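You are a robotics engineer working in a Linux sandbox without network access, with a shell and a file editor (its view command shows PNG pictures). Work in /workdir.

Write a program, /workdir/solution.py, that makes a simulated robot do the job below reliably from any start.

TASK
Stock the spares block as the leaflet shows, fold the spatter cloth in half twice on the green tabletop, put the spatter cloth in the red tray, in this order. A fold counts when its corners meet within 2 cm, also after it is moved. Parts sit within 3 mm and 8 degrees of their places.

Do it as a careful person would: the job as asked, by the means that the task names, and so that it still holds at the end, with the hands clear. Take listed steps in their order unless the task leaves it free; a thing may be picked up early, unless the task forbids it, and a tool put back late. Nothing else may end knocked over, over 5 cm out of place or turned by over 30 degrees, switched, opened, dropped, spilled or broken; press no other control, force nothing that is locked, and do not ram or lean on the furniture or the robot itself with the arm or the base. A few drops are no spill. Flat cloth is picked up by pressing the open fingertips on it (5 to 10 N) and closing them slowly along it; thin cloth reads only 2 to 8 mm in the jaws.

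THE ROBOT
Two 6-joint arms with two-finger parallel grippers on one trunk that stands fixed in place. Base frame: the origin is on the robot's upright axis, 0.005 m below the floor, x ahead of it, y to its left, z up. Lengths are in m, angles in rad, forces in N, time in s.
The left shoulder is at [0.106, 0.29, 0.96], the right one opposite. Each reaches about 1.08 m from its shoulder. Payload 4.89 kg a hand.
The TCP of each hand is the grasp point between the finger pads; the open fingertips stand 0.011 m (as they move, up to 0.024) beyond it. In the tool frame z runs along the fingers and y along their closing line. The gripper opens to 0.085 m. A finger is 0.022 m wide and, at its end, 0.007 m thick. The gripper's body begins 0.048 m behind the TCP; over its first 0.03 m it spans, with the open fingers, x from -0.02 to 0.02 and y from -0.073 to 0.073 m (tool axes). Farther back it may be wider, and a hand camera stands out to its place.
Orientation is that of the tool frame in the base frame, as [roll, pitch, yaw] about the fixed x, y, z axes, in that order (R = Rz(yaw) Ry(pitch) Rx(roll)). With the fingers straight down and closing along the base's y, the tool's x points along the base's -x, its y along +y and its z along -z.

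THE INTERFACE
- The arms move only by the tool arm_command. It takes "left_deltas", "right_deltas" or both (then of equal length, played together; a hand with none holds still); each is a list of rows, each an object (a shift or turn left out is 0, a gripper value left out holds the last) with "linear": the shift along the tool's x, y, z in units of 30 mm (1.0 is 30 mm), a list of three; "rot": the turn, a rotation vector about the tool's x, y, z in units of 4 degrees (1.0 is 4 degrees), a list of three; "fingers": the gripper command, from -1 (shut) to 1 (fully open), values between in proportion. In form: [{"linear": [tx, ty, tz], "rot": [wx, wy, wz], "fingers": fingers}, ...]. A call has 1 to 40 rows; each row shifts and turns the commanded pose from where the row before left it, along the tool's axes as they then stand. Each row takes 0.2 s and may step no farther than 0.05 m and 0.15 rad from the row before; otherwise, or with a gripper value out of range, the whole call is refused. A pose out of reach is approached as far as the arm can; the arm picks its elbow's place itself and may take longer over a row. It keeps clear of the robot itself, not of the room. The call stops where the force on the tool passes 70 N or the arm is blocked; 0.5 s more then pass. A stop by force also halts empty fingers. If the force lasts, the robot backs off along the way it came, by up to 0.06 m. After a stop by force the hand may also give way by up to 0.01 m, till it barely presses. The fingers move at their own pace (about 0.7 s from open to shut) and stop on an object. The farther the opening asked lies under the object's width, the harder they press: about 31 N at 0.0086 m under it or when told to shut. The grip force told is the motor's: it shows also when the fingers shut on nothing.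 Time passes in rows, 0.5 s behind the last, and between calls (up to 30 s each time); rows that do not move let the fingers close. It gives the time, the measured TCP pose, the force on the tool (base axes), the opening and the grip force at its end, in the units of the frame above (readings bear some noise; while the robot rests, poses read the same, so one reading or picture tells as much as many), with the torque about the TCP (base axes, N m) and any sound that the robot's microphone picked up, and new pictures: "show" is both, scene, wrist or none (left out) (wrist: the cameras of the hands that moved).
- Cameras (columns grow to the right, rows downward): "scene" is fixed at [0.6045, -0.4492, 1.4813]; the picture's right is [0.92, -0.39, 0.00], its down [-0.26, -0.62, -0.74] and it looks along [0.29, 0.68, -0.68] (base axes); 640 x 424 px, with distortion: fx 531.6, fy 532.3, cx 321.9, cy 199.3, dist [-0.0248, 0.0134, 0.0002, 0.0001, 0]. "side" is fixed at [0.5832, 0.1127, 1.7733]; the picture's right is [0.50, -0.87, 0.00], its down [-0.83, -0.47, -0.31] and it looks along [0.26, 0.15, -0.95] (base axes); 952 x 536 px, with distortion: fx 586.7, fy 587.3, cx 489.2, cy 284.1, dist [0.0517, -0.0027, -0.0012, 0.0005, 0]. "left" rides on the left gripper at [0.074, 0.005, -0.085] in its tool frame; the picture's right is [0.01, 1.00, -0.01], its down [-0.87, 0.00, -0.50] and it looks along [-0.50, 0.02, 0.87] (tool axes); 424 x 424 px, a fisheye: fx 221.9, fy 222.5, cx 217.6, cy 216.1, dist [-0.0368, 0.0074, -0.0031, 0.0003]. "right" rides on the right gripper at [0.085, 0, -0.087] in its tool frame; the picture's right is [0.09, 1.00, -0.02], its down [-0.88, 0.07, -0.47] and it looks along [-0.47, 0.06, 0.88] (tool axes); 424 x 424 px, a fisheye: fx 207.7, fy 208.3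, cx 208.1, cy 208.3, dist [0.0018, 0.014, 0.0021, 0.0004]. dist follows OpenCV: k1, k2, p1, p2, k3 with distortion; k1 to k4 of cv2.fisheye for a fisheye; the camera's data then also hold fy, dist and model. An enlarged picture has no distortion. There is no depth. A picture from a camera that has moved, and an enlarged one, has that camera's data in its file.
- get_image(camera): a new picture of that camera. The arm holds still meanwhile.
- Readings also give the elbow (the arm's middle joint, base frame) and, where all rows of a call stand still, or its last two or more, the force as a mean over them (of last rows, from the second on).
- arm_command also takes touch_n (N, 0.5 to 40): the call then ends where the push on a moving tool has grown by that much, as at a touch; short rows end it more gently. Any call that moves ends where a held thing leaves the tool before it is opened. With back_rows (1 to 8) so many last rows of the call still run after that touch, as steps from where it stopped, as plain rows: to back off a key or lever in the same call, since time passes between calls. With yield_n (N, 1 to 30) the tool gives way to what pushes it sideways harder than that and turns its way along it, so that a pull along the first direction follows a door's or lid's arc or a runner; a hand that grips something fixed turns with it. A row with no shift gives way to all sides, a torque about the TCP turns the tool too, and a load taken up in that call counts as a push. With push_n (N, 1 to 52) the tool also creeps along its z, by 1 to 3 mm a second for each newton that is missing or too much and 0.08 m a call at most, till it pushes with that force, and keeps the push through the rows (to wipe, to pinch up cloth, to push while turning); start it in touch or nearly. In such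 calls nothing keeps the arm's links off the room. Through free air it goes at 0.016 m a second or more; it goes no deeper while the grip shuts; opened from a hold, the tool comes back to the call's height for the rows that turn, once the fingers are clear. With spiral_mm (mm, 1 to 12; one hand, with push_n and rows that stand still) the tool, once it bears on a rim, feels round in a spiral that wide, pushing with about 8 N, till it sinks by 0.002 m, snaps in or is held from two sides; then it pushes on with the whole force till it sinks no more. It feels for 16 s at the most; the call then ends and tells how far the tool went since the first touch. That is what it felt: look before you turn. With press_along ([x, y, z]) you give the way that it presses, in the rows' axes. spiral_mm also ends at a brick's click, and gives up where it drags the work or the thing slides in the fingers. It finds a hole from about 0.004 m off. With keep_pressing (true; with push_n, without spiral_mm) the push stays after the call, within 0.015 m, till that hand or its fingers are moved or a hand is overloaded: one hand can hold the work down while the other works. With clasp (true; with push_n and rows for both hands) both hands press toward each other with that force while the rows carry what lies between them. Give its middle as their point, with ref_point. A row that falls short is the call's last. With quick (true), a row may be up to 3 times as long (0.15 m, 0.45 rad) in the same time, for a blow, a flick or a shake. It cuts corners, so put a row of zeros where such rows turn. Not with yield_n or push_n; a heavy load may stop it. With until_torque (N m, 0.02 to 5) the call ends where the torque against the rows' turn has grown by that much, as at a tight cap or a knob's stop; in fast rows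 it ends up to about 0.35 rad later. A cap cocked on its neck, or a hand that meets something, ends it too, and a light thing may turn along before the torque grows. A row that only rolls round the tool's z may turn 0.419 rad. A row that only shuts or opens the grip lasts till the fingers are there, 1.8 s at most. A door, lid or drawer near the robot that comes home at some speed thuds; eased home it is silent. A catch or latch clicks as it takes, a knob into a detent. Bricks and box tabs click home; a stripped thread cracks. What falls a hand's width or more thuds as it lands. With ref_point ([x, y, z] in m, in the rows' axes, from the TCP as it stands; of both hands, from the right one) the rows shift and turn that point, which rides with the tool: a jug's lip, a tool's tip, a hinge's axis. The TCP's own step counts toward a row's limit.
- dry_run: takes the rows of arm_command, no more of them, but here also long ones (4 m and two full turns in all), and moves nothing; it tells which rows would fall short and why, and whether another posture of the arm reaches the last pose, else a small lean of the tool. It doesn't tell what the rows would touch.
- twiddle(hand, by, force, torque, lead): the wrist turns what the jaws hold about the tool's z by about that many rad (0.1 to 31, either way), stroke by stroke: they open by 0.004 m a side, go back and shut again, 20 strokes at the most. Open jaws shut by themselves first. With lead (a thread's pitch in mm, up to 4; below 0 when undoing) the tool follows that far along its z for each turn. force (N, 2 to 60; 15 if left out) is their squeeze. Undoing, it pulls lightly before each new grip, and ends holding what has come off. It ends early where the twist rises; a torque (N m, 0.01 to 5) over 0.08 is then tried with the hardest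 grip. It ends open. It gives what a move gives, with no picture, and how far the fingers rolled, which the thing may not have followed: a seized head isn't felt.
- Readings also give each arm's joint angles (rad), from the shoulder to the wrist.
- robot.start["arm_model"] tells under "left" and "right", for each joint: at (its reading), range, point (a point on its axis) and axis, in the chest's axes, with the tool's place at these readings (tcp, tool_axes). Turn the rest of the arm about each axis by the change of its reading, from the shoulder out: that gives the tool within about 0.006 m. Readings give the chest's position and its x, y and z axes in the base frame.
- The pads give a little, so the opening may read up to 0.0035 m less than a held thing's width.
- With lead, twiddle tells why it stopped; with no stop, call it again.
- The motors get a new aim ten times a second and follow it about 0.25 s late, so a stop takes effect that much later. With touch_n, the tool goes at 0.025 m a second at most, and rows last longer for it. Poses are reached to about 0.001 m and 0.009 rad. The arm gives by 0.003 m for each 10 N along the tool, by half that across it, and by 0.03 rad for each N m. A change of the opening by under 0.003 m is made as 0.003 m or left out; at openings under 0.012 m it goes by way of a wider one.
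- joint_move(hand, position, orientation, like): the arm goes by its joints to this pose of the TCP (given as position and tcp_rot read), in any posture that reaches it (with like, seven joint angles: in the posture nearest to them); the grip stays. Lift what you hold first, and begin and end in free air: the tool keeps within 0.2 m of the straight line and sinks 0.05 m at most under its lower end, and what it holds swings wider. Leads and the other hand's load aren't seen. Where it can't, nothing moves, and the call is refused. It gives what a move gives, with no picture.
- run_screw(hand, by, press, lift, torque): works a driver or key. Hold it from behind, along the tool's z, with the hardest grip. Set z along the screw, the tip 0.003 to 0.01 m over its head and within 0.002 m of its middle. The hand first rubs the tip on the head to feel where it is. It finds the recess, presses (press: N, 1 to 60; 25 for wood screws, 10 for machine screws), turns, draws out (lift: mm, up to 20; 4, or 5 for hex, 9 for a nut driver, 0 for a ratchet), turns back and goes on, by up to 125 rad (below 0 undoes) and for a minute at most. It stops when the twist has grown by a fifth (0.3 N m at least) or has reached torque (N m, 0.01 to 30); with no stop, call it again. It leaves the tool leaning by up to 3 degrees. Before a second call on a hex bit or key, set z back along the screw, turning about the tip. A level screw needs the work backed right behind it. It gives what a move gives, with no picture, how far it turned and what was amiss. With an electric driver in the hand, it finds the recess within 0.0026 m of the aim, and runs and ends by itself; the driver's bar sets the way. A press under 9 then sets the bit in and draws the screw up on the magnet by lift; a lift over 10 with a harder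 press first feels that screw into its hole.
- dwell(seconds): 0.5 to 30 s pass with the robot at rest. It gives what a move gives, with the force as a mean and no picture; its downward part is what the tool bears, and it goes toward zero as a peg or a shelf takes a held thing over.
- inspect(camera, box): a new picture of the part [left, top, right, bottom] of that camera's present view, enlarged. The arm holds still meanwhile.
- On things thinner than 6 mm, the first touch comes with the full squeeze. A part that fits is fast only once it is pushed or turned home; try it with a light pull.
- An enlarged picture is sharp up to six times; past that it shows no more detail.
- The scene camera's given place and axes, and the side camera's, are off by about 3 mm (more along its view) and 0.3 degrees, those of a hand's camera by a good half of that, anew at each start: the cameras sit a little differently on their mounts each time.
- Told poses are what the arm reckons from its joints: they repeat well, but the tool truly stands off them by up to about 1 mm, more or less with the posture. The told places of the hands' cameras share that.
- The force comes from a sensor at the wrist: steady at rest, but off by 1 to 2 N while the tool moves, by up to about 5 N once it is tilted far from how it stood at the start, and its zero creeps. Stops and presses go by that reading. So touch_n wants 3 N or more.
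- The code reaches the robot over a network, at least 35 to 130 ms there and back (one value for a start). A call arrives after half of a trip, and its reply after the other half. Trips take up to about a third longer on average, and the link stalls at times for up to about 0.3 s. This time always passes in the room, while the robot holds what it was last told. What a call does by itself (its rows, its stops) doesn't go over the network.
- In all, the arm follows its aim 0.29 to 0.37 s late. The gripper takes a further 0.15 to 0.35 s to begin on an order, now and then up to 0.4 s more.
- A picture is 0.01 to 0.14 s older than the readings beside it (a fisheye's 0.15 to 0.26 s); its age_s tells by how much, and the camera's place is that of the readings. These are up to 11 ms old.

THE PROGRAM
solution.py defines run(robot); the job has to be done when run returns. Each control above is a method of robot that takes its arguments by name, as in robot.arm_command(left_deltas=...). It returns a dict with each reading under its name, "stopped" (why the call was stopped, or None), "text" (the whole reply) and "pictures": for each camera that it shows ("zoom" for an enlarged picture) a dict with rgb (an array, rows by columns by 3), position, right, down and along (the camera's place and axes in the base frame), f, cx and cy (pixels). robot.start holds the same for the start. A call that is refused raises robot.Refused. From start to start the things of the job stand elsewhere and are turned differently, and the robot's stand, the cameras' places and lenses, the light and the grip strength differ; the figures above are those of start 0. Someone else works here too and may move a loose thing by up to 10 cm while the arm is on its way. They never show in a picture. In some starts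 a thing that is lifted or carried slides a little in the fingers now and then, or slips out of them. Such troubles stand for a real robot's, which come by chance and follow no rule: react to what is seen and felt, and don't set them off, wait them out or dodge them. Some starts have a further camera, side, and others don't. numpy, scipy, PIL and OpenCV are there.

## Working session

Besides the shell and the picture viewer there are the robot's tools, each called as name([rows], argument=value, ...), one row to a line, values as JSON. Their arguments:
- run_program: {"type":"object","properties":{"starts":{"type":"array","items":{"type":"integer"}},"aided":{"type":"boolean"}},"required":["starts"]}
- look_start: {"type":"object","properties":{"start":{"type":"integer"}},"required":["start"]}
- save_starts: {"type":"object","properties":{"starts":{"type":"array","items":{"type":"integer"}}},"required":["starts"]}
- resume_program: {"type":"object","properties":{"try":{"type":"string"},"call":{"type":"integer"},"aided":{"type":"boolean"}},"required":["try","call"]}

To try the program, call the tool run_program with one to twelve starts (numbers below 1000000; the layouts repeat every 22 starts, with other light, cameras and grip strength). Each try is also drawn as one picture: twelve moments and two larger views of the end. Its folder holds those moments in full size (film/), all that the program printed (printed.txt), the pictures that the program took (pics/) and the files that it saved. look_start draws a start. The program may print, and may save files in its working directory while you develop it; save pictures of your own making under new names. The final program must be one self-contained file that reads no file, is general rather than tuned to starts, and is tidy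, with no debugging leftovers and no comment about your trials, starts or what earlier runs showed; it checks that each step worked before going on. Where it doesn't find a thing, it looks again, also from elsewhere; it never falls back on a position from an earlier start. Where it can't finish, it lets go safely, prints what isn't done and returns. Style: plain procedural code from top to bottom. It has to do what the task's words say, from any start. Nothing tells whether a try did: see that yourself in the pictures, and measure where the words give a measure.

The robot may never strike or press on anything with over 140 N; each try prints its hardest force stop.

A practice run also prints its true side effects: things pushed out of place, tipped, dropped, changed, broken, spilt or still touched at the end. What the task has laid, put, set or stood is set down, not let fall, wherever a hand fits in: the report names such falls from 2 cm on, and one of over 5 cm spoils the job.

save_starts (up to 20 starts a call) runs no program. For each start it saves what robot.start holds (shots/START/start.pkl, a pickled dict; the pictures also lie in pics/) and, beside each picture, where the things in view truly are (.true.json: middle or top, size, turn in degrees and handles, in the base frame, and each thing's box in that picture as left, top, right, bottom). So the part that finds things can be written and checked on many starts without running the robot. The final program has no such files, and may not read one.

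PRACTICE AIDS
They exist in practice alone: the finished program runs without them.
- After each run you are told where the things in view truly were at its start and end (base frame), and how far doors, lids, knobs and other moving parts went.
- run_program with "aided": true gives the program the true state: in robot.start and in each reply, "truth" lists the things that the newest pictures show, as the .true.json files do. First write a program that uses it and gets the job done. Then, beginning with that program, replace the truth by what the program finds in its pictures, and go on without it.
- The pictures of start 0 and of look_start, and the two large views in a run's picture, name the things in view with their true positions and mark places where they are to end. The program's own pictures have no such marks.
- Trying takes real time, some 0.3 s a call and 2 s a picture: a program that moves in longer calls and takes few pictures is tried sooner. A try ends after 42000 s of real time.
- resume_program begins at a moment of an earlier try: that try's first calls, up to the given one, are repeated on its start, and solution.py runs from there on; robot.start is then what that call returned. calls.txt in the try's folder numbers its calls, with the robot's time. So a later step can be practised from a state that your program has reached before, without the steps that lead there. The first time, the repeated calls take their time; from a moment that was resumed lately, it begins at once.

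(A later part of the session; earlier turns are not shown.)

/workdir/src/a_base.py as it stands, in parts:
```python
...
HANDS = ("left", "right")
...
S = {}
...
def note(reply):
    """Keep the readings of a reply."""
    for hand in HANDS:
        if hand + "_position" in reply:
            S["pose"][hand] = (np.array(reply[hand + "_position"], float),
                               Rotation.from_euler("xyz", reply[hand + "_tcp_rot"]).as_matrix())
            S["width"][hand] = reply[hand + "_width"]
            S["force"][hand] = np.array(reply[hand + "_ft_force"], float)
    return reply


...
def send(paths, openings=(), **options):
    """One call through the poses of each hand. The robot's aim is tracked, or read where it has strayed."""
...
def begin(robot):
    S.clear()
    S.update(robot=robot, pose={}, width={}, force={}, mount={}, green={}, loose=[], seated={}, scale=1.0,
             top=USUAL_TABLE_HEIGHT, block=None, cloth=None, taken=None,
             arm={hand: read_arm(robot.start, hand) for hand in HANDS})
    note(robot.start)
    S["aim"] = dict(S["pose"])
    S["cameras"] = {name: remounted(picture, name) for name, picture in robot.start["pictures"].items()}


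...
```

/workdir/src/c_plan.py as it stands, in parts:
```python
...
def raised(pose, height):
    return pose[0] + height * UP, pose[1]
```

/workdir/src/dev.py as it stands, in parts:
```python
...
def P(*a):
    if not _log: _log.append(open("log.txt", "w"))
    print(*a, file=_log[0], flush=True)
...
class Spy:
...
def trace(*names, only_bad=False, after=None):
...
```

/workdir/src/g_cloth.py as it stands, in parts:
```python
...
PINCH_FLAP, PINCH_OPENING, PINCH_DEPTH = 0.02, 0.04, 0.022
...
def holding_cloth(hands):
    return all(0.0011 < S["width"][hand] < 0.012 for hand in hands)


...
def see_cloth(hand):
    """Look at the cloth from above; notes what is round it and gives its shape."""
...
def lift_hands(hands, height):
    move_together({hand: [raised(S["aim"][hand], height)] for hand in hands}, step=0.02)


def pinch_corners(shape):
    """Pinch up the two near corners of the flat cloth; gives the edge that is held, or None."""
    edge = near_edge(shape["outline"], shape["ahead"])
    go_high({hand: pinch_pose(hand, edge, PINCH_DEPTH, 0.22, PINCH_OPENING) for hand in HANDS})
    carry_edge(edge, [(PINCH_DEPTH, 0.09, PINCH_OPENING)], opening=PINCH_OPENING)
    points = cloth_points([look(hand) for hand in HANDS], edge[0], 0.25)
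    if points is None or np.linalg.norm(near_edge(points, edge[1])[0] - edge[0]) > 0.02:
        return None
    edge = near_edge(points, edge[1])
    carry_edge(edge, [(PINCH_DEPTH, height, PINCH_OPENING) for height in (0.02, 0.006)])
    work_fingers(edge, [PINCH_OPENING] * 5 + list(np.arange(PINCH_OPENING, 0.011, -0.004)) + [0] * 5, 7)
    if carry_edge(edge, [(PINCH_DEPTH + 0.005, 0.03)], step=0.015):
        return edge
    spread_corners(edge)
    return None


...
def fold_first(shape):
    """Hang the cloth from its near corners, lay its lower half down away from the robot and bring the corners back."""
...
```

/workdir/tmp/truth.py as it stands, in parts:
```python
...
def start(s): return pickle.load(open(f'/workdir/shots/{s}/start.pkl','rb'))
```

```bash
cd /workdir && cat src/e_survey.py src/f_parts.py
```

```text
# ---------------------------------------------------------------- looking the work over

def require(condition, trouble):
    if not condition:
        raise RuntimeError(trouble)


def nearest_hand(point):
    return min(HANDS, key=lambda hand: np.linalg.norm(point - S["arm"][hand]["shoulder"]))


def view_pose(hand, point, distance, roll=0.0):
    """Fingers toward a point from a distance, leaning no more than the reach asks."""
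    outward = point - S["arm"][hand]["shoulder"]
    for tilt in np.arange(0, 1.0, 0.05):
        z = lean(outward, tilt)
        pose = point - distance * z, rolled(hand, point - distance * z, z, roll)
        if reaches(hand, *pose):
            break
    return pose


def rest_pose(hand, azimuth=0.0):
    p = at_height(S["arm"][hand]["shoulder"] + 0.4 * heading(azimuth), S["top"] + 0.38)
    return p, tool_frame(-UP, heading(azimuth + math.pi / 2))


def go_high(poses):
    """Bring hands up and then across to poses high above the table; a hand without a pose goes to rest."""
    routes = {}
    for hand in HANDS:
        (p, R), goal = S["aim"][hand], poses.get(hand, rest_pose(hand))
        if not arrived(hand, goal, 0.03):
            z = max(p[2], goal[0][2])
            while z > p[2] and not reaches(hand, at_height(p, z), R):
                z -= 0.02
            routes[hand] = [(at_height(p, max(z, p[2])), R), goal]
    if routes:
        move_together(routes)


def locate_tray(pictures):
    sightings = [find_tray(picture, np.array([0.7, 0.0]), 1.0) for picture in pictures]
    S["tray"] = max(sightings, key=lambda sighting: sighting[0])[1]
    return S["tray"] is not None


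def find_workplace():
    """Find the red tray, looking round if need be, and from there the table."""
    found = locate_tray(S["cameras"].values())
    for azimuth in (0.0, 0.7, -0.7, None):
        for nearer in (0.18, 0.3) if found else ():
            middle = S["tray"].mean(0)
            hand = nearest_hand(middle)
            spot = middle - nearer * unit(at_height(middle - S["arm"][hand]["shoulder"], 0))
            go_high({hand: view_pose(hand, spot, 0.36)})
            picture = look(hand)
            S["green"] = {}
            measure_green(picture, middle)
            if find_table(picture) and depth_behind_edge(middle) > 0.05:
                return hand
        require(azimuth is not None, "the red tray on the green tabletop was not found")
        go_high({hand: rest_pose(hand, azimuth) for hand in HANDS})
        S["green"] = {}
        found = locate_tray([look(camera) for camera in S["cameras"]])


def overlook(hand, attempt=0):
    """From high above, note where the table's edge, the tray, the cloth and the block are; whether all were seen."""
    side, roll = ((-0.04, 0.0), (-0.14, 0.6), (0.04, -0.6))[attempt % 3]
    spot = on_table(0.14, S["tray"].mean(0) @ S["leftward"] + side)
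    go_high({hand: view_pose(hand, spot, 0.34, roll)})
    picture = look(hand)
    measure_green(picture, spot)
    find_table(picture)
    area, corners = find_tray(picture, S["tray"].mean(0), 0.35)
    if area > 0.02:
        S["tray"] = corners
    cloth = cloth_points([picture], spot, 0.7, 0.003)
    if cloth is not None:
        S["cloth"] = hull(cloth)
    for place in find_block(picture, spot):
        close = zoom(hand, at_height(place, S["top"] + BLOCK_HEIGHT), 0.12)
        if search_block(close, [place], 0.0 if S["mount"] else 0.06):
            for kind in KINDS:
                for index in range(4):
                    check_seat(close, kind, index)
            return S["cloth"] is not None
    return False


def find_work(hand):
    require(any(overlook(hand, attempt) for attempt in range(3)), "the spares block or the cloth was not found")


def missing(kind):
    return [index for index in range(4) if (kind["name"], index) not in S["seated"]]


def gather_parts(hand):
    """From the high view, search round the block till all loose parts are seen clearly or nothing is left to search."""
    block, outline, found = on_block(0.0, 0.0, 0.0), block_outline(), []
    for depth, side in ((0.14, 0.0), (0.14, -0.19), (0.36, -0.19), (0.36, 0.02), (0.14, -0.42), (0.14, 0.16)):
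        centre = on_table(depth, min(block @ S["leftward"], S["ends"][1] - 0.12) + side)
        picture = zoom(hand, centre, 0.17)
        found += [part for part in find_parts(picture, centre, 0.2, S["top"]) if depth_in(outline, part["foot"]) < 0]
        if depth_in(outline, centre) > -0.1:
            found += [part for part in find_parts(picture, block, 0.11, S["top"] + BLOCK_HEIGHT * S["scale"])
                      if depth_in(outline, along_part(part, 0.022)) > 0]
        S["loose"] = []
        for part in sorted(found, key=lambda part: -part["support"]):
            waist = along_part(part, 0.022)
            if (depth_behind_edge(waist) > -0.005 and waist @ S["leftward"] < S["ends"][1] + 0.12
                    and sum(other["kind"] is part["kind"] for other in S["loose"]) < len(missing(part["kind"]))
                    and all(np.linalg.norm(cross(along_part(other, 0.022) - waist, unit(picture["position"] - waist)))
                            > 0.009 for other in S["loose"])):
                S["loose"].append(part)
        if sum(part["support"] > 0.45 for part in S["loose"]) + len(S["seated"]) == 8:
            break


def touch_table(hand):
    """The table's height as the fingertips feel it at a free place."""
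    for _, point in free_places(None, on_block(0.0, 0.0, 0.0)):
        p, R = tip_pose(point, view_pose(hand, point, fingertip(0))[1], 0)
        if pose_cost(hand, (p, R), 0, obstacles(point)) < 1.5 and go(hand, route_to(hand, raised((p, R), 0.016)), opening=0):
            touched = move(hand, [raised((p, R), -0.014)], step=0.002, touch_n=4)["stopped"]
            error = (S["pose"][hand][0] - p)[2]
            move(hand, [raised((p, R), 0.07)])
            if touched and abs(error) < 0.012:
                return S["top"] + error
    raise RuntimeError("the tabletop could not be felt")


def solve_sightings(sightings, top, doubt):
    """The block's middle, its scale and the errors of the camera's mount that best suit sightings of the block."""
    rows = [np.diag([0, 0, 1 / doubt, 0] + [1 / 0.002] * 3 + [1 / 0.003] * 3)]
    values = [rows[0][2] * top]
    for picture, middle, scale in sightings:
        ray, axes = middle - picture["position"], camera_axes(picture)
        rows.append(np.column_stack([np.eye(3), -ray / scale, -axes, -np.cross(axes.T, ray).T]) / 0.0003)
        values.append(picture["position"] / 0.0003)
    rows, values = np.vstack(rows), np.concatenate(values)
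    solution = np.linalg.lstsq(rows, values, rcond=None)[0]
    return solution, np.abs(rows @ solution - values).max()


def sight_block(hand):
    """Sightings (picture, middle, scale) of the block from all round that agree with each other, or None."""
    sightings = []
    for distance, roll in ((0.24, -1.4), (0.13, -1.4), (0.13, 0.0), (0.13, 1.4)):
        middle = on_block(0.0, 0.0, 0.03)
        move(hand, [view_pose(hand, middle, distance, roll)])
        picture = zoom(hand, middle, 0.1)
        if not (update_block(picture, (0.006, 0.006, 0.02, 0.04), 0.5)
                or search_block(picture, find_block(picture, middle), 0.06)):
            return None
        sightings.append((picture, on_block(0.0, 0.0, 0.0), S["scale"]))
        solution, misfit = solve_sightings(sightings, S["top"], 0.03)
        if misfit > 6:
            return None
        S.update(block=(*solution[:2], S["block"][2]), top=solution[2], scale=solution[3])
    return sightings


def calibrate(hand):
    """Measure the table's height, the block's scale and how the hand's camera sits on its mount."""
    for _ in range(3):
        sightings = sight_block(hand)
        find_work(hand)
        if sightings:
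            break
    require(sightings, "the spares block could not be measured")
    S["mount"][hand] = np.split(solve_sightings(sightings, S["top"], 0.03)[0][4:], 2)
    gather_parts(hand)
    top = touch_table(hand)
    solution = solve_sightings(sightings, top, 0.0005)[0]
    S["mount"][hand] = np.split(solution[4:], 2)
    for part in S["loose"]:
        part["foot"] = part["foot"] + (top - S["top"]) * UP
    S.update(top=top, scale=solution[3])


def survey(hand, attempt):
    """Look the work over anew; gives the hand that is nearest to the block."""
    if not overlook(hand, attempt):
        find_work(hand)
    if hand != nearest_hand(on_block(0.0, 0.0, 0.0)):
        hand = nearest_hand(on_block(0.0, 0.0, 0.0))
        find_work(hand)
    if hand in S["mount"]:
        gather_parts(hand)
    else:
        calibrate(hand)
    return hand


# ---------------------------------------------------------------- stocking the block

def holding(hand):
    return S["width"][hand] > 0.005


def look_at_part(hand, part):
    """Measure a part from close by; whether it is still about where it was."""
    middle = along_part(part, 0.024)
    picture = zoom(hand, middle, 0.045)
    seen = [refit_part(picture, part)]
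    if seen[0]["support"] < 0.48:
        level = part["foot"][2] - (0 if standing(part) else part["kind"]["rest"] * S["scale"])
        seen += [other for other in find_parts(picture, middle, 0.06, level)
                 if other["kind"] is part["kind"] and np.linalg.norm(along_part(other, 0.024) - middle) < 0.018]
    best = max(seen, key=lambda other: other["support"])
    if best["support"] > LEAST_SUPPORT:
        part.update(best)
    return best["support"] > LEAST_SUPPORT


def take(hand, part, closing, tilt):
    """Grip a part; gives how it sits in the hand, or None."""
    pose, opening = grip_pose(part, closing, tilt), opening_for(part, closing)
    if not go(hand, route_to(hand, raised(pose, 0.036 if standing(part) else 0.016)), opening=opening):
        return None
    level = 0.0
    if abs(tilt) < 1:
        move(hand, [pose], step=0.005, touch_n=4)
    elif move(hand, [raised(pose, -0.005)], step=0.002, touch_n=4)["stopped"]:
        level = (S["pose"][hand][0] - pose[0])[2] + 0.002
        move(hand, [raised(pose, level - 0.001)])
    if not arrived(hand, pose, 0.007):
        return None
    if set_fingers(hand, 0) < 0.009 * S["scale"]:
        set_fingers(hand, opening)
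        return None
    S["taken"] = (S["aim"][hand], opening)
    return in_hand(part, raised(S["pose"][hand], -level))


def set_down(hand, pose, opening):
    """Lower what the hand holds to a pose, let go and lift the hand; whether it got there with the part."""
    if not (go(hand, route_to(hand, raised(pose, 0.014))) and holding(hand)):
        return False
    move(hand, [raised(pose, -0.0005)], step=0.003, touch_n=3)
    set_fingers(hand, opening)
    S["taken"] = None
    return go(hand, [raised(pose, 0.06)])


def put_back(hand):
    """Return a held part to where it was taken, and leave the fingers open."""
    if S["taken"] and holding(hand):
        set_down(hand, *S["taken"])
    require(not (S["taken"] and holding(hand)), "a part could not be put back")
    S["taken"] = None


def hover_over_seat(hand, kind, held, index):
    """Carry a part over its seat and measure the block from there; gives the pose that stands it there, or None."""
    for _ in range(3):
        seat = seats(kind)[index]
        seating = best_seating(hand, kind, held, seat)
        if not seating:
            return None
        above = raised(standing_pose(held, seat, seating[1]), 0.044 if kind is NOZZLE else 0.032)
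        if not (go(hand, route_to(hand, above)) and holding(hand)):
            return None
        if update_block(zoom(hand, seat + 0.01 * UP, 0.075), (0.002, 0.002, 0.02, 0), 0.34, seat):
            return standing_pose(held, seats(kind)[index], seating[1])
        find_work(hand)
    return None


def insert(hand, kind, pose):
    """Lower a held part onto its peg or into its hole, feeling for it if it meets the rim; whether it went on."""
    start, end, enough = (0.034, 0.0005, 0.014) if kind is NOZZLE else (0.009, -0.008, -0.005)
    if not go(hand, [raised(pose, start)]):
        return False
    move(hand, [raised(pose, end)], step=0.004 if kind is NOZZLE else 0.002, touch_n=3)
    for radius in (4, 9):
        before = S["pose"][hand][0][2]
        if before < pose[0][2] + enough:
            return True
        send({hand: [S["aim"][hand]] * 2}, push_n=8, spiral_mm=radius, press_along=(-UP @ pose[1]).tolist())
        if S["pose"][hand][0][2] < before - 0.005:
            return True
    return False


def seat_part(hand, part, index):
    """Take one part to its seat, by way of the table's edge if it has to be gripped anew; whether it sits."""
    kind, seat = part["kind"], seats(part["kind"])[index]
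    for _, closing, tilt in grips(hand, part, (0, 0.25, 0.5, 0.7))[:1]:
        plan = seating_grip(hand, part, seat) if standing(part) else staging(hand, part, seat)
        closing, tilt = plan[1:3] if plan else (closing, tilt)
        go(hand, route_to(hand, raised(grip_pose(part, closing, tilt), 0.06)), opening=opening_for(part, closing))
    for regrips in range(4):
        if not look_at_part(hand, part):
            return False
        grip = seating_grip(hand, part, seat)
        if grip and (regrips or standing(part) or grip[0] < 3):
            break
        plan = staging(hand, part, seat)
        if grip and not plan:
            break
        if not (plan and regrips < 3 and take(hand, part, *plan[1:3])
                and set_down(hand, laying_pose(part, S["aim"][hand], plan[3]), opening_for(part, plan[1]))):
            return False
        part.update(plan[3])
    held = take(hand, part, *grip[1:])
    S["loose"] = [other for other in S["loose"] if other is not part]
    pose = held and hover_over_seat(hand, kind, held, index)
    if not (pose and insert(hand, kind, pose)):
        return False
    set_fingers(hand, S["width"][hand] + 0.009)
    S["taken"] = None
    move(hand, [(at_height(S["aim"][hand][0], pose[0][2] + 0.06), pose[1])], step=0.02)
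    picture = zoom(hand, seat + 0.02 * UP, 0.08)
    update_block(picture, (0.0012, 0.0012, 0.015, 0), 0.3, seat)
    return check_seat(picture, kind, index)


def stock_block(hand):
    """The nozzles onto the pegs, then the contact tips into the holes, the farthest seat first."""
    hand, setbacks, fruitless = survey(hand, 0), 0, 0
    while kind := next((kind for kind in KINDS if missing(kind)), None):
        index = max(missing(kind), key=lambda i: np.linalg.norm(seats(kind)[i] - S["arm"][hand]["shoulder"]))
        part = next_part(hand, kind)
        worked = part is not None and seat_part(hand, part, index)
        setbacks, fruitless = setbacks + (not worked), 0 if worked else fruitless + 1
        if not worked or len(S["seated"]) == 8:
            put_back(hand)
            require(setbacks < 16 and fruitless < 6, f"a {kind['name']} could not be {'seated' if part else 'found'}")
            hand = survey(hand, max(fruitless - 1, 0))
```

```bash
cd /workdir && cat src/dev.py src/x16.py src/x17.py src/x13.py; cut -c1-250 runs/027_start3/log.txt
```

```text
np.set_printoptions(precision=4, suppress=True, linewidth=200)
_log = []
def P(*a):
    if not _log: _log.append(open("log.txt", "w"))
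    print(*a, file=_log[0], flush=True)
def things(r, name):
    T = r.get("truth", [])
    T = T["things"] if isinstance(T, dict) else T
    return [t for t in T if t["name"] == name]
def corners_true(cam="scene", radius=0.22, tag="", dz=0.04):
    c = S["cc"]
    view = present_view(cam)
    px = project(view, [c + [0, 0, dz] + radius * d for d in (view["right"], -view["right"], view["down"] * .7, -view["down"] * .7)])
    h, w = view["rgb"].shape[:2]
    lo = np.clip(px.min(0), 0, [w - 20, h - 20]); hi = np.clip(px.max(0), lo + 20, [w, h])
    r = S["robot"].inspect(camera=cam, box=[int(v) for v in (*lo, *hi)])
    t = things(r, "spatter cloth")[0]
    P(tag, str(t["own_corners"]).replace("0.", "."), t["top_z"], t["lies_open"], "| outline", str([c[:2] for c in t["corners"]]).replace("0.", ".")); S["outline"] = np.array(t["corners"])
    return np.array(t["own_corners"])
def true_part(t):
    kind = NOZZLE if t["name"] == "gas nozzle" else TIP
    tl = math.radians(t["tilt"])
    axis = heading(math.radians(t["yaw"] + (90 if kind is NOZZLE else -90))) * math.sin(tl) + UP * math.cos(tl)
    return {"kind": kind, "axis": axis, "foot": np.array(t["centre"]) - axis * kind["outline"][-1, 0] * S["scale"] / 2}
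def true_world(T):
    g = lambda n: [t for t in T if t["name"] == n]
    t = g("green tabletop")[0]
    n = heading(math.radians(t["yaw"] + 90)); e = cross(UP, n)
    S.update(top=t["top"][2], inward=n, leftward=e, front=n @ t["top"] - 0.35, ends=(e @ t["top"] - 0.862, e @ t["top"] + 0.862))
    b = g("spares block")[0]
    S.update(scale=b["size"][0] / 0.165, block=(*b["centre"][:2], math.radians(b["yaw"])), seated={})
    t = g("red tray")[0]; u = heading(math.radians(t["yaw"])) * t["size"][0] / 2; v = cross(UP, u)
    S["tray"] = np.array([t["top"] + u * i + v * j for i, j in ((-1, -1), (1, -1), (1, 1), (-1, 1))])
    S["cloth"] = np.array(g("spatter cloth")[0]["corners"])
    seen = {}
    for t in g("gas nozzle") + g("contact tip"): seen[tuple(t["centre"])] = true_part(t)
    S["loose"] = list(seen.values())

import pickle, sys
REC = []
class Spy:
    def __init__(self, robot): self.r = robot; self.start = robot.start; self.Refused = robot.Refused; self.n = 0
    def __getattr__(self, name):
        def call(**k):
            r = getattr(self.r, name)(**k); self.n += 1
            S["last"] = r
            if "time_s" in r: S["t"] = r["time_s"]
            note(r)
            f = sys._getframe(1); tags = []
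            while f and f.f_code.co_name != "run": tags.append(f.f_code.co_name); f = f.f_back
            if r.get("stopped") and "as much as was asked" not in r["stopped"] and "it sank" not in r["stopped"]: P("  STOP", self.n, tags[1:5], r["stopped"][:110])
            if "sound" in r.get("text", ""): P("  SOUND", self.n, tags[:4], [l for l in r["text"].splitlines() if "sound" in l])
            for cam, p in r.get("pictures", {}).items():
                rec = dict(n=self.n, tags=tags, tag=S.get("tag"), cam=k.get("camera", cam), pic={a: b for a, b in p.items() if a != "rgb"}, png=cv2.imencode(".png", np.ascontiguousarray(p["rgb"]))[1].tobytes(), truth=r.get("truth"),
                           S={a: b for a, b in S.items() if a not in ("robot", "cameras", "last", "views")})
                with open("rec.pkl", "ab") as f: pickle.dump(rec, f)
            return r
        return call
def last_truth():
    T = S["last"].get("truth", [])
    return T["things"] if isinstance(T, dict) else T

def short(v):
    if isinstance(v, dict): return (f"{v['kind']['name'][0]}{'S' if standing(v) else 'L'}{(v['foot'] * 1000).round().astype(int).tolist()}s{v.get('support', 0):.2f}" if "foot" in v else f"{rel(v['centre'])}@{rdeg(v['ahead'])} {v['length'] * 1000:.0f}x{v['width'] * 1000:.0f} f{v['fill']:.2f}" if "fill" in v else v.get("name", "{}")[:3])
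    if isinstance(v, np.ndarray): return str(v.round(4).tolist()) if v.size <= 4 else "A"
    if isinstance(v, (tuple, list)): return "(" + ",".join(short(x) for x in v[:8]) + ")"
    if isinstance(v, float): return f"{v:.4f}"
    return str(v)
def trace(*names, only_bad=False, after=None):
    for name in names:
        def wrap(f, name=name):
            def g(*a, **k):
                r = f(*a, **k)
                if not only_bad or r is None or r is False or r is np.False_:
                    P(S["robot"].n, round(S.get("t", 0)), name, short(a)[:90], "->", short(r)[:60], after() if after else "")
                return r
            return g
        globals()[name] = wrap(globals()[name])
def world():
    T = last_truth(); o = f"top {S['top']:.4f} sc {S['scale']:.3f} blk {short(S['block'])} front {S['front']:.3f}@{math.degrees(bearing(S['inward'])):.1f} ends {short(S['ends'])} seated {len(S['seated'])} loose {short(S['loose'])}"
    for t in T:
        if t["name"] == "green tabletop": o += f" TRUE top {t['top'][2]} front {heading(math.radians(t['yaw'] + 90)) @ t['top'] - 0.35:.3f}@{t['yaw'] + 90}"
    return o

def cloth_truth():
    t = [t for t in last_truth() if t["name"] == "spatter cloth"]
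    if not t or "own_corners" not in t[0]: return ""
    C = np.array(t[0]["own_corners"]); C = np.c_[depth_behind_edge(C), C @ S["leftward"], C[:, 2] - S["top"]]
    return "TRUE " + str((C * 1000).round().astype(int).tolist()).replace(" ", "") + f" top {(t[0]['top_z'] - S['top']) * 1000:.0f} open {t[0]['lies_open']}"
def rel(p): return [round(depth_behind_edge(p) * 1000), round(p @ S["leftward"] * 1000)]
def rdeg(d): return round(math.degrees(math.atan2(d @ S["leftward"], d @ S["inward"])), 1)

def st(): return cloth_truth() + f" w {S['width']['left'] * 1000:.1f} {S['width']['right'] * 1000:.1f}"
_le = lower_edge
def lower_edge(hands, e):
    r = _le(hands, e); P("lower", rel(e[0]), r and (rel(r[0]), rdeg(r[1])), st()); return r
def peek(tag=""):
    zoom("scene", S["pose"][S["h"]][0] * [1, 1, 0.5] + [0.03, 0, S["top"] / 2], 0.2); P("  peek", st())
_cc = carry_clamped
def carry_clamped(hand, edge, facing, path, **k):
    r = _cc(hand, edge, facing, path, **k)
    if r: S["h"] = hand; peek()
    return r
trace("see_cloth", "see_tray", after=st)
trace("pinch_corners", "clamp_overhang", "go", only_bad=True)
def run(robot):
    begin(Spy(robot))
    S["robot"].get_image(camera="scene"); true_world(last_truth()); S["loose"] = []
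    hand = nearest_hand(S["tray"].mean(0))
    fold_first(see_cloth(hand))
    shape = see_cloth(hand)
    bring_to_edge(hand, shape, cross(UP, shape["ahead"]))
    fold_second(hand, see_cloth(hand))
    shape = see_cloth(hand)
    bring_to_edge(hand, shape, shape["ahead"])
    see_tray(hand)
    carry_to_tray(hand, see_cloth(hand))
    see_tray(hand); zoom(hand, S["tray"].mean(0), 0.13)

def run(robot):
    begin(Spy(robot))
    P(S["width"], robot.start["left_gripper_force"], robot.start["right_gripper_force"], S["pose"]["left"][0], S["pose"]["right"][0])
    for dz in (0, 0.03, 0.06, 0.06, 0.07, 0.07):
        if dz:
            r = move_together({h: [(S["aim"][h][0] + [0.008, 0, dz], S["aim"][h][1])] for h in HANDS}, step=0.02)
            P(S["width"], r["left_gripper_force"], r["right_gripper_force"], S["force"], r["stopped"])
        for h in HANDS: zoom(h, S["pose"][h][0] + S["pose"][h][1][:, 2] * 0.024, 0.04)

trace("find_workplace", "touch_table", "seat_part")
trace("survey", after=world)
trace("overlook", "sight_block", "look_at_part", "take", "set_down", "hover_over_seat", "insert", "go", "update_block", "staging", only_bad=True)
def run(robot):
    begin(Spy(robot))
    try:
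        stock_block(find_workplace())
    except RuntimeError as e:
        print("FAILED", e)
    go_high({})
{'left': 0.0023, 'right': 0.002} 27.5 0.3 [0.7568 0.1233 0.7711] [ 0.7492 -0.0359  0.7715]
{'left': 0.0023, 'right': 0.002} 27.5 0.1 {'left': array([-0.5,  1.3, -0.7]), 'right': array([ 0.7, -0.4, -1.2])} None
{'left': 0.0023, 'right': 0.0} 27.5 22.4 {'left': array([ 0.4,  1. , -0.4]), 'right': array([ 0.8,  0. , -1.4])} None
{'left': 0.0023, 'right': 0.0} 28.1 22.6 {'left': array([-0.4,  0.9, -0.4]), 'right': array([ 0.5, -0.2, -1.1])} None
{'left': 0.0023, 'right': 0.0} 27.6 22.3 {'left': array([-0.7,  1.1, -0.7]), 'right': array([ 0.7, -0.1, -1.4])} None
{'left': 0.0023, 'right': 0.0} 27.8 22.8 {'left': array([ 0. ,  0.8, -0.8]), 'right': array([ 0.9, -0.1, -1.2])} None
```

```bash
cd /workdir && cut -c1-260 runs/026_start3/log.txt; sed -n '250,275p' runs/026_start3/calls.txt | cut -c1-260; ls runs/026_start3
```

```text
3 475 see_cloth (left) -> [260, 126]@2.7 310x282 f0.95 TRUE [[100,260,1],[114,-19,2],[404,11,1],[389,255,1]] top 25 open 0.97 w 25.1 85.1
19 515 see_cloth (left) -> [147, 192]@-16.2 230x117 f0.83 TRUE [[47,257,1],[96,251,1],[244,122,1],[121,203,1]] top 50 open 0.26 w 52.1 52.1
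25 531 see_cloth (left) -> [34, 194]@11.2 125x226 f0.80 TRUE [[71,314,1],[78,259,1],[52,80,1],[42,219,1]] top 53 open 0.25 w 85.1 52.1
  peek TRUE [[63,293,1],[-3,244,31],[4,205,1],[43,228,1]] top 144 open 0.19 w 2.3 52.1
  peek TRUE [[136,303,1],[109,236,2],[90,202,3],[100,233,1]] top 117 open 0.2 w 2.3 52.1
lower [30, 198] ([110, 215], -15.7) TRUE [[136,303,1],[106,237,3],[90,202,3],[100,233,1]] top 117 open 0.2 w 2.3 52.1
  peek TRUE [[136,305,1],[103,239,1],[91,201,1],[100,233,1]] top 49 open 0.22 w 2.3 52.1
41 562 see_cloth (left) -> [123, 194]@-39.0 129x211 f0.75 TRUE [[136,305,1],[103,238,1],[91,202,2],[101,233,1]] top 50 open 0.23 w 18.5 52.1
47 576 see_tray (left) -> {} TRUE [[56,336,1],[2,223,1],[13,187,2],[3,217,1]] top 38 open 0.25 w 84.8 52.1
49 579 see_cloth (left) -> [42, 212]@-1.1 119x248 f0.73 TRUE [[56,336,1],[3,223,1],[13,187,2],[3,217,1]] top 38 open 0.25 w 84.8 52.1
55 590 clamp_overhang (left,[42, 212]@-1.1 119x248 f0.73) -> None 
57 595 see_tray (left) -> {} TRUE [[56,336,1],[3,223,1],[13,187,2],[3,217,1]] top 39 open 0.24 w 55.1 52.1
250 467.6 s inspect
251 471.7 s arm_command
252 471.7 s get_image
253 475.4 s arm_command
254 475.5 s get_image
255 479.9 s arm_command
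256 482.9 s arm_command
257 483.0 s get_image
258 483.0 s get_image
259 484.4 s arm_command
260 489.4 s arm_command
261 490.5 s arm_command
262 494.2 s arm_command
263 500.1 s arm_command
264 501.4 s arm_command
265 507.2 s arm_command
266 508.6 s arm_command
267 513.3 s arm_command
268 513.3 s get_image
269 515.2 s arm_command
270 515.2 s get_image
271 517.8 s arm_command
272 519.9 s arm_command
273 525.8 s arm_command
274 527.1 s arm_command
275 531.3 s arm_command
calls.txt
film
film.png
log.txt
pics
printed.txt
rec.pkl
solution.py
```

```bash
cd /workdir && python - <<'E'
import re
p='src/a_base.py'; s=open(p).read()
s=s.replace('''            S["force"][hand] = np.array(reply[hand + "_ft_force"], float)
''','''            S["grip"][hand] = reply[hand + "_gripper_force"]
''').replace("width={}, force={}","width={}, grip={}")
open(p,'w').write(s)
p='src/g_cloth.py'; s=open(p).read()
s=s.replace('''    return all(0.0011 < S["width"][hand] < 0.012 for hand in hands)''','''    return all(0.0011 < S["width"][hand] < 0.012 and S["grip"][hand] > 8 for hand in hands)''')
open(p,'w').write(s)
p='src/x16.py'; s=open(p).read()
s=s.replace('''    fold_first(see_cloth(hand))
    shape = see_cloth(hand)
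''','''    shape = see_cloth(hand)
    for _ in range(3):
        fold_first(shape)
        shape = see_cloth(hand)
        if shape["length"] < 0.2: break
    if shape["fill"] < 0.88: return
''').replace('''f" w {S['width']['left'] * 1000:.1f} {S['width']['right'] * 1000:.1f}"''','''f" w {S['width']['left'] * 1000:.1f} {S['width']['right'] * 1000:.1f} g {S['grip']['left']:.0f} {S['grip']['right']:.0f}"''')
s=s.replace('trace("pinch_corners"','trace("work_fingers", after=st)\ntrace("pinch_corners"')
open(p,'w').write(s)
E
grep -n '"force"' src/[a-g]_*.py src/dev.py; ./mk x16
```

```text
(no output)
```

resume_program(try="023_start3", call=251, aided=true)

```text
start 3: the program ran to its end; ended at 634 s after 79 calls; force stops 0; side effects: none; picture: runs/028_start3/film.png
truly, at the start (base frame, m): spares block middle [0.808, 0.37, 0.766], turned -88.0 degrees; gas nozzle middle [0.734, 0.411, 0.769], turned -30.0 degrees; contact tip middle [0.747, 0.266, 0.75], turned 69.0 degrees; gas nozzle middle [0.728, 0.49, 0.769], turned -54.0 degrees; contact tip middle [0.697, 0.226, 0.75], turned 79.0 degrees; gas nozzle middle [0.744, 0.35, 0.769], turned -34.0 degrees; contact tip middle [0.792, 0.183, 0.75], turned 87.0 degrees; gas nozzle middle [0.682, 0.306, 0.769], turned -128.0 degrees; contact tip middle [0.913, 0.191, 0.75], turned 83.0 degrees; spatter cloth middle [0.88, 0.034, 0.745], its own corners [[0.741, 0.181, 0.745], [0.726, -0.097, 0.746], [1.019, -0.097, 0.745], [1.028, 0.147, 0.745]], 97% lying open; green tabletop top [0.934, -0.369, 0.744], turned -96.0 degrees; red tray top [0.994, 0.322, 0.748], turned -112.0 degrees; water bottle middle [0.57, 0.681, 0.88], turned 150.0 degrees; blue work t-shirt middle [0.749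, -0.38, 0.766], its own corners (two of the hem, then the upper outer ends) [[0.843, -0.191, 0.745], [0.752, -0.323, 0.745], [0.86, -0.426, 0.756], [0.837, -0.263, 0.76]], the middle of its top edge [0.747, -0.543, 0.785], 23% lying open
truly, at the end (base frame, m): spares block middle [0.808, 0.37, 0.766], turned -88.0 degrees; gas nozzle middle [0.828, 0.351, 0.791], turned 45.0 degrees; contact tip middle [0.79, 0.31, 0.777], turned 154.0 degrees; gas nozzle middle [0.827, 0.391, 0.791], turned -24.0 degrees; contact tip middle [0.786, 0.429, 0.777], turned 121.0 degrees; gas nozzle middle [0.83, 0.311, 0.791], turned -33.0 degrees; contact tip middle [0.787, 0.389, 0.777], turned 148.0 degrees; gas nozzle middle [0.826, 0.43, 0.791], turned 23.0 degrees; contact tip middle [0.789, 0.35, 0.777], turned 61.0 degrees; spatter cloth middle [0.679, 0.039, 0.754], its own corners [[0.671, 0.131, 0.745], [0.722, 0.001, 0.748], [0.673, 0.12, 0.761], [0.602, -0.047, 0.741]], 24% lying open; green tabletop top [0.934, -0.369, 0.744], turned -96.0 degrees; red tray top [0.994, 0.322, 0.748], turned -112.0 degrees; red tray middle [0.994, 0.322, 0.761], turned -112.0 degrees; spares block leaflet middle [1.222, 0.164, 0.88], turned -98.0 degrees
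```

```bash
cd /workdir && N=30 ./show 1 6 0.55
```

```text
3 476 see_cloth (left) -> [260, 128]@2.7 311x283 f0.94 TRUE [[100,260,1],[114,-19,2],[404,11,1],[389,255,1]] top 25 open 0.97 w 25.1 85.1 g 0 0
9 489 work_fingers (([0.7345, 0.0442, 0.744],[0.9987, -0.0503, 0.0],0.2784),(0.0400,0.0400,0.0400,0.0400,0.04 -> None TRUE [[105,222,1],[118,19,1],[393,1,1],[377,262,1]] top 20 open 0.85 w 2.6 4.0 g 5 7
12 497 work_fingers (([0.7345, 0.0442, 0.744],[0.9987, -0.0503, 0.0],0.2784),(0,0,0,0,0,0,0.0120,0.0160),6) -> None TRUE [[106,255,1],[116,-16,2],[388,-2,1],[375,263,1]] top 9 open 0.95 w 52.8 52.5 g 0 1
13 498 pinch_corners ([260, 128]@2.7 311x283 f0.94) -> None 
15 503 see_cloth (left) -> [249, 124]@1.2 293x280 f0.97 TRUE [[105,255,1],[114,-16,2],[389,-2,1],[375,263,1]] top 9 open 0.95 w 52.5 51.5 g 0 0
21 514 work_fingers (([0.7406, 0.0422, 0.744],[0.9973, -0.0728, 0.0],0.2747),(0.0400,0.0400,0.0400,0.0400,0.04 -> None TRUE [[109,214,1],[115,23,1],[389,-2,1],[375,263,1]] top 20 open 0.86 w 2.6 2.3 g 6 28
24 521 work_fingers (([0.7406, 0.0422, 0.744],[0.9973, -0.0728, 0.0],0.2747),(0,0,0,0,0,0,0.0120,0.0160),6) -> None TRUE [[107,256,1],[116,-15,2],[389,-2,1],[375,264,1]] top 9 open 0.95 w 52.8 52.8 g 0 1
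25 523 pinch_corners ([249, 124]@1.2 293x280 f0.97) -> None 
27 527 see_cloth (left) -> [249, 123]@1.9 293x281 f0.96 TRUE [[106,255,1],[113,-16,2],[389,-2,1],[375,264,1]] top 9 open 0.95 w 52.1 52.5 g 0 0
33 540 work_fingers (([0.7398, 0.0418, 0.744],[0.9973, -0.0733, 0.0],0.2727),(0.0400,0.0400,0.0400,0.0400,0.04 -> None TRUE [[111,219,1],[114,24,1],[389,-2,1],[368,266,1]] top 20 open 0.85 w 2.3 2.3 g 8 28
36 548 work_fingers (([0.7398, 0.0418, 0.744],[0.9973, -0.0733, 0.0],0.2727),(0,0,0,0,0,0,0.0120,0.0160),6) -> None TRUE [[107,260,1],[115,-15,2],[390,-2,1],[366,269,1]] top 14 open 0.94 w 52.8 52.1 g 1 1
37 549 pinch_corners ([249, 123]@1.9 293x281 f0.96) -> None 
39 554 see_cloth (left) -> [246, 124]@2.6 293x280 f0.96 TRUE [[106,258,1],[113,-15,2],[390,-1,1],[366,269,1]] top 13 open 0.93 w 52.8 52.1 g 0 0
45 571 see_cloth (left) -> [117, 131]@10.6 280x296 f0.91 TRUE [[208,284,1],[-25,252,-9],[23,-33,1],[278,46,1]] top 27 open 0.88 w 85.1 52.1 g 0 0
  peek TRUE [[48,203,1],[29,75,167],[18,164,212],[-11,45,-5]] top 291 open 0.16 w 1.7 52.1 g 28 0
  peek TRUE [[60,200,1],[137,73,7],[80,170,19],[3,21,1]] top 106 open 0.27 w 1.7 52.1 g 28 0
lower [30, 107] None TRUE [[60,200,1],[137,73,7],[81,169,16],[3,21,1]] top 106 open 0.27 w 1.7 52.1 g 28 0
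  peek TRUE [[59,200,1],[119,73,23],[67,186,14],[-3,19,1]] top 46 open 0.23 w 1.7 52.1 g 28 0
61 602 see_cloth (left) -> [70, 100]@-5.0 139x191 f0.83 TRUE [[61,200,1],[126,73,18],[69,186,14],[-1,20,1]] top 43 open 0.24 w 18.2 52.1 g 0 0
67 615 see_tray (left) -> {} TRUE [[38,200,1],[103,76,4],[41,190,16],[-12,16,-2]] top 44 open 0.24 w 85.1 52.1 g 0 0
69 618 see_cloth (left) -> [48, 101]@0.8 135x190 f0.84 TRUE [[39,200,1],[104,76,4],[43,190,16],[-11,16,-2]] top 44 open 0.24 w 84.8 52.1 g 0 0
75 628 clamp_overhang (left,[48, 101]@0.8 135x190 f0.84) -> None 
77 633 see_tray (left) -> {} TRUE [[39,200,1],[104,76,4],[43,190,17],[-11,16,-3]] top 44 open 0.24 w 55.1 52.1 g 0 0
```

View /workdir/tmp/m.png

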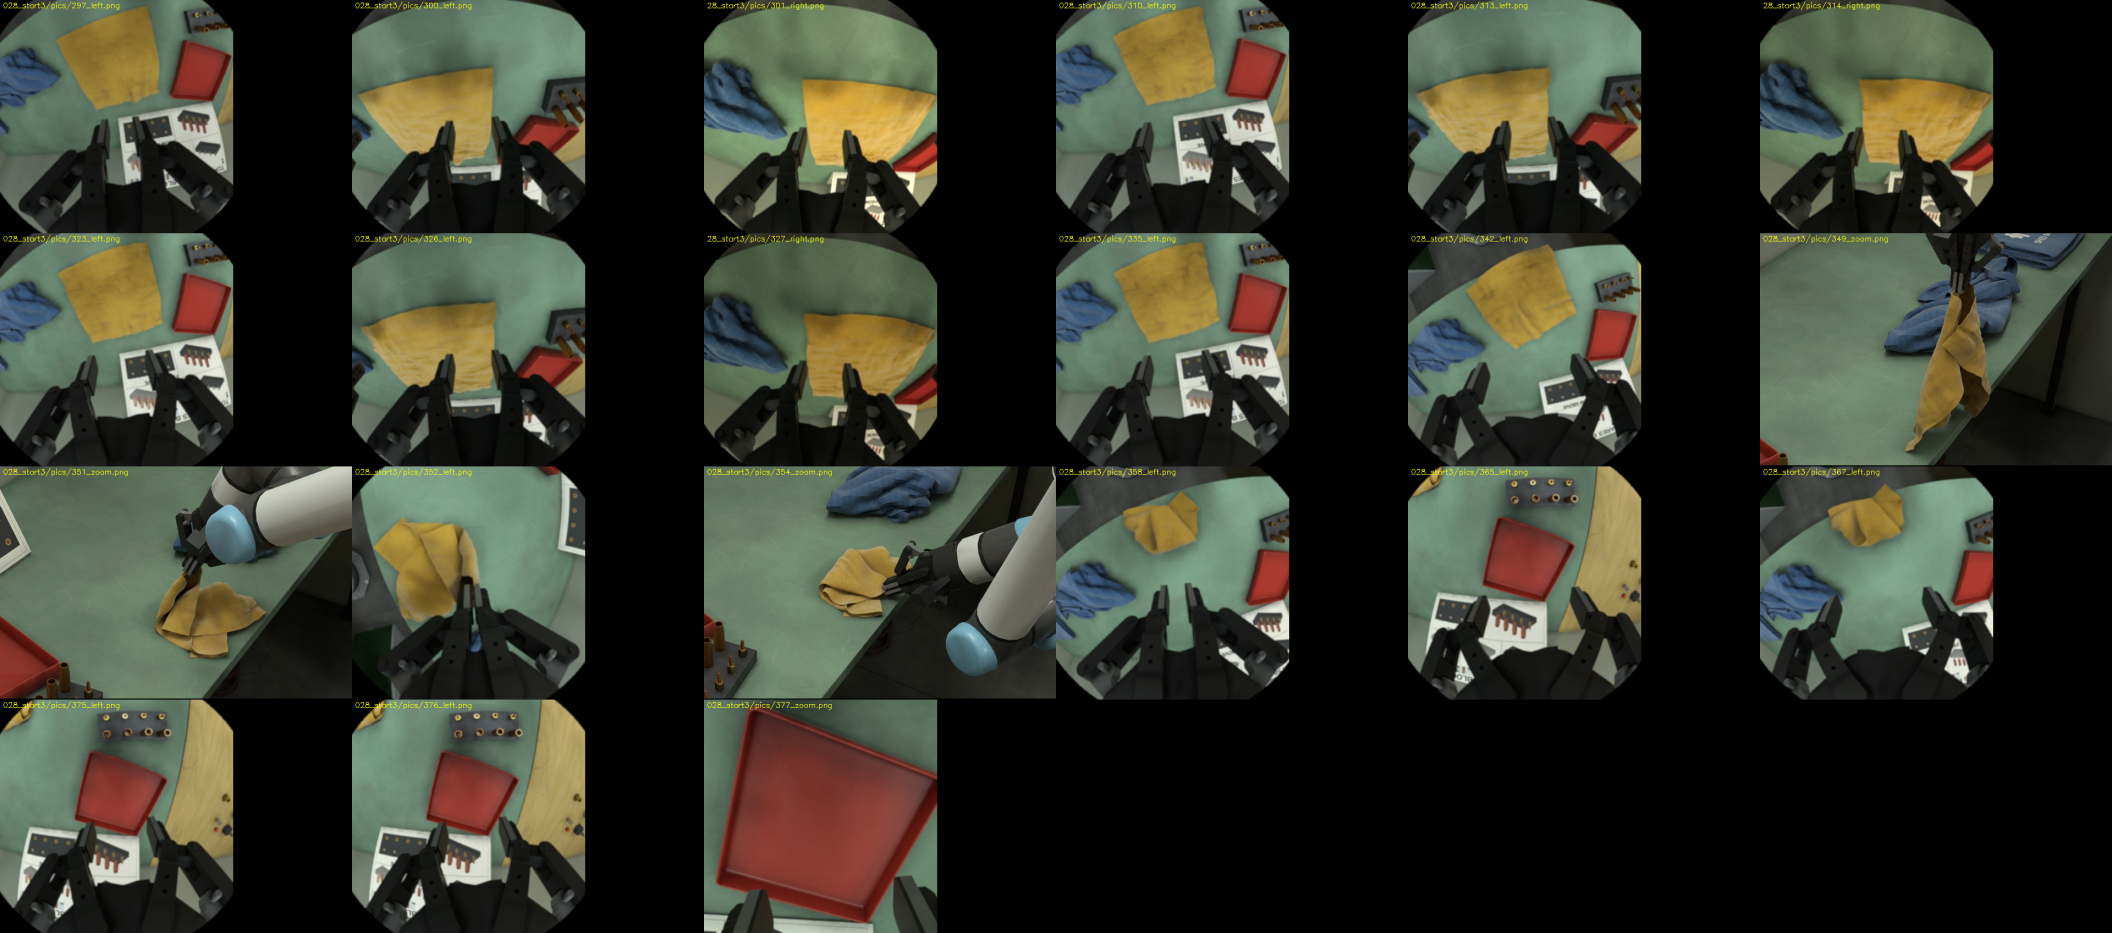

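```bash
cd /workdir && cat > src/x17.py <<'E'

def st(tag): P(tag, f" w {S['width']['left'] * 1000:.1f} {S['width']['right'] * 1000:.1f} g {S['grip']['left']:.1f} {S['grip']['right']:.1f}")
def run(robot):
    begin(Spy(robot))
    st("start"); P(robot.start["text"][-900:])
    note(S["robot"].dwell(seconds=0.5)); st("dwell")
    send({h: [S["aim"][h]] for h in HANDS}, [0]); st("shut again")
    lift_hands(HANDS, 0.008); st("lift 8")
    send({h: [S["aim"][h]] for h in HANDS}, [0]); st("shut again")
    send({h: [S["aim"][h]] * 2 for h in HANDS}, [0.0005, 0]); st("0.5, shut")
    send({h: [S["aim"][h]] * 2 for h in HANDS}, [0.0031, 0]); st("3.1, shut")
    send({h: [S["aim"][h]] for h in HANDS}, [0.04]); st("open")
    lift_hands(HANDS, 0.06)
    for k in range(3):
        o = [PINCH_OPENING] * 5 + list(np.arange(PINCH_OPENING, 0.011, -0.004)) + [0] * 5
        send({h: [S["aim"][h]] * len(o) for h in HANDS}, o); st("air")
E
./mk x17
```

```text
(no output)
```

resume_program(try="028_start3", call=260, aided=true)

```text
start 3: the program ran to its end; ended at 523 s after 11 calls; force stops 0; side effects: none; picture: runs/029_start3/film.png
truly, at the start (base frame, m): spares block middle [0.808, 0.37, 0.766], turned -88.0 degrees; gas nozzle middle [0.734, 0.411, 0.769], turned -30.0 degrees; contact tip middle [0.747, 0.266, 0.75], turned 69.0 degrees; gas nozzle middle [0.728, 0.49, 0.769], turned -54.0 degrees; contact tip middle [0.697, 0.226, 0.75], turned 79.0 degrees; gas nozzle middle [0.744, 0.35, 0.769], turned -34.0 degrees; contact tip middle [0.792, 0.183, 0.75], turned 87.0 degrees; gas nozzle middle [0.682, 0.306, 0.769], turned -128.0 degrees; contact tip middle [0.913, 0.191, 0.75], turned 83.0 degrees; spatter cloth middle [0.88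, 0.034, 0.745], its own corners [[0.741, 0.181, 0.745], [0.726, -0.097, 0.746], [1.019, -0.097, 0.745], [1.028, 0.147, 0.745]], 97% lying open; green tabletop top [0.934, -0.369, 0.744], turned -96.0 degrees; red tray top [0.994, 0.322, 0.748], turned -112.0 degrees; water bottle middle [0.57, 0.681, 0.88], turned 150.0 degrees; blue work t-shirt middle [0.749, -0.38, 0.766], its own corners (two of the hem, then the upper outer ends) [[0.843, -0.191, 0.745], [0.752, -0.323, 0.745], [0.86, -0.426, 0.756], [0.837, -0.263, 0.76]], the middle of its top edge [0.747, -0.543, 0.785], 23% lying open
truly, at the end (base frame, m): spares block middle [0.808, 0.37, 0.766], turned -88.0 degrees; gas nozzle middle [0.828, 0.351, 0.791], turned 45.0 degrees; contact tip middle [0.79, 0.31, 0.777], turned 154.0 degrees; gas nozzle middle [0.827, 0.391, 0.791], turned -24.0 degrees; contact tip middle [0.786, 0.429, 0.777], turned 121.0 degrees; gas nozzle middle [0.83, 0.311, 0.791], turned -33.0 degrees; contact tip middle [0.787, 0.389, 0.777], turned 148.0 degrees; gas nozzle middle [0.826, 0.43, 0.791], turned 23.0 degrees; contact tip middle [0.789, 0.35, 0.777], turned 61.0 degrees; spatter cloth middle [0.874, 0.035, 0.746], its own corners [[0.739, 0.164, 0.749], [0.725, -0.073, 0.747], [1.004, -0.105, 0.745], [1.016, 0.157, 0.745]], 91% lying open; green tabletop top [0.934, -0.369, 0.744], turned -96.0 degrees; red tray top [0.994, 0.322, 0.748], turned -112.0 degrees; red tray middle [0.994, 0.322, 0.761], turned -112.0 degrees; blue work t-shirt middle [0.749, -0.38, 0.766], its own corners (two of the hem, then the upper outer ends) [[0.843, -0.191, 0.745], [0.752, -0.323, 0.745], [0.86, -0.426, 0.756], [0.837, -0.263, 0.76]], the middle of its top edge [0.747, -0.543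, 0.785], 23% lying open
```

```bash
cd /workdir && cat $(./last)/log.txt
```

```text
start  w 2.6 4.0 g 5.2 6.8
9.4
left_position: [0.7565, 0.1236, 0.771]
left_tcp_rot: [3.14, 0.253, 3.093]
left_ft_force: [0.0, 3.5, 8.0]
left_mean force: [0.09, 3.14, 7.75]
left_moment: [-0.11, 0.03, -0.07]
left_width: 0.0026
left_gripper_force: 5.2
left_joint angles: [0.239, 0.813, 0.0, 1.525, 2.585, 1.62, 0.185]
left_elbow: [0.3579, 0.3401, 1.2519]
right_position: [0.7511, -0.0374, 0.7718]
right_tcp_rot: [-3.139, 0.251, 3.089]
right_ft_force: [0.4, -2.5, 8.0]
right_mean force: [0.54, -2.52, 7.72]
right_moment: [-0.07, 0.03, 0.01]
right_width: 0.004
right_gripper_force: 6.8
right_joint angles: [0.367, 0.878, 0.0, 1.377, 2.485, 1.674, 0.408]
right_elbow: [0.3631, -0.296, 1.2312]
left joints allow a turn about the tool's z of: [3.142, -2.793]
right joints allow a turn about the tool's z of: [2.618, -3.316]
chest position: [-0.0005, -0.0001, 0.96]
chest axes: [[1.0, 0.0, 0.0004], [0.0, 1.0, 0.0], [-0.0004, 0.0, 1.0]]
dwell  w 2.6 4.0 g 5.6 7.0
shut again  w 2.6 4.0 g 5.5 7.3
lift 8  w 2.3 2.6 g 5.2 3.2
shut again  w 2.3 2.6 g 4.9 3.4
0.5, shut  w 2.3 2.6 g 5.3 3.3
3.1, shut  w 2.3 2.0 g 27.4 27.5
open  w 40.3 39.9 g 0.1 0.0
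air  w 0.0 0.0 g 22.2 22.8
air  w 0.0 0.0 g 22.3 22.7
air  w 0.0 0.0 g 22.9 22.5
```

```bash
cd /workdir && python - <<'E'
p='src/g_cloth.py'; s=open(p).read()
old='''+ [0] * 5, 7)
    if carry_edge'''
assert old in s
s=s.replace(old,'''+ [0] * 4, 7)
    # Fingers that were stopped while they pressed on the table need a new order to squeeze.
    send({hand: [raised(S["pose"][hand], 0.002)] * 2 for hand in HANDS}, [0.0032, 0])
    if carry_edge''')
open(p,'w').write(s)
p='src/x16.py'; s=open(p).read()
s=s.replace('''    if shape["fill"] < 0.88: return''','''    if shape["fill"] < 0.88 or shape["length"] > 0.2: return''').replace('trace("work_fingers", after=st)\n','').replace('trace("pinch_corners", "clamp_overhang", "go", only_bad=True)','trace("pinch_corners", "clamp_overhang", after=st)\ntrace("go", only_bad=True)')
open(p,'w').write(s)
E
./mk x16
```

```text
(no output)
```

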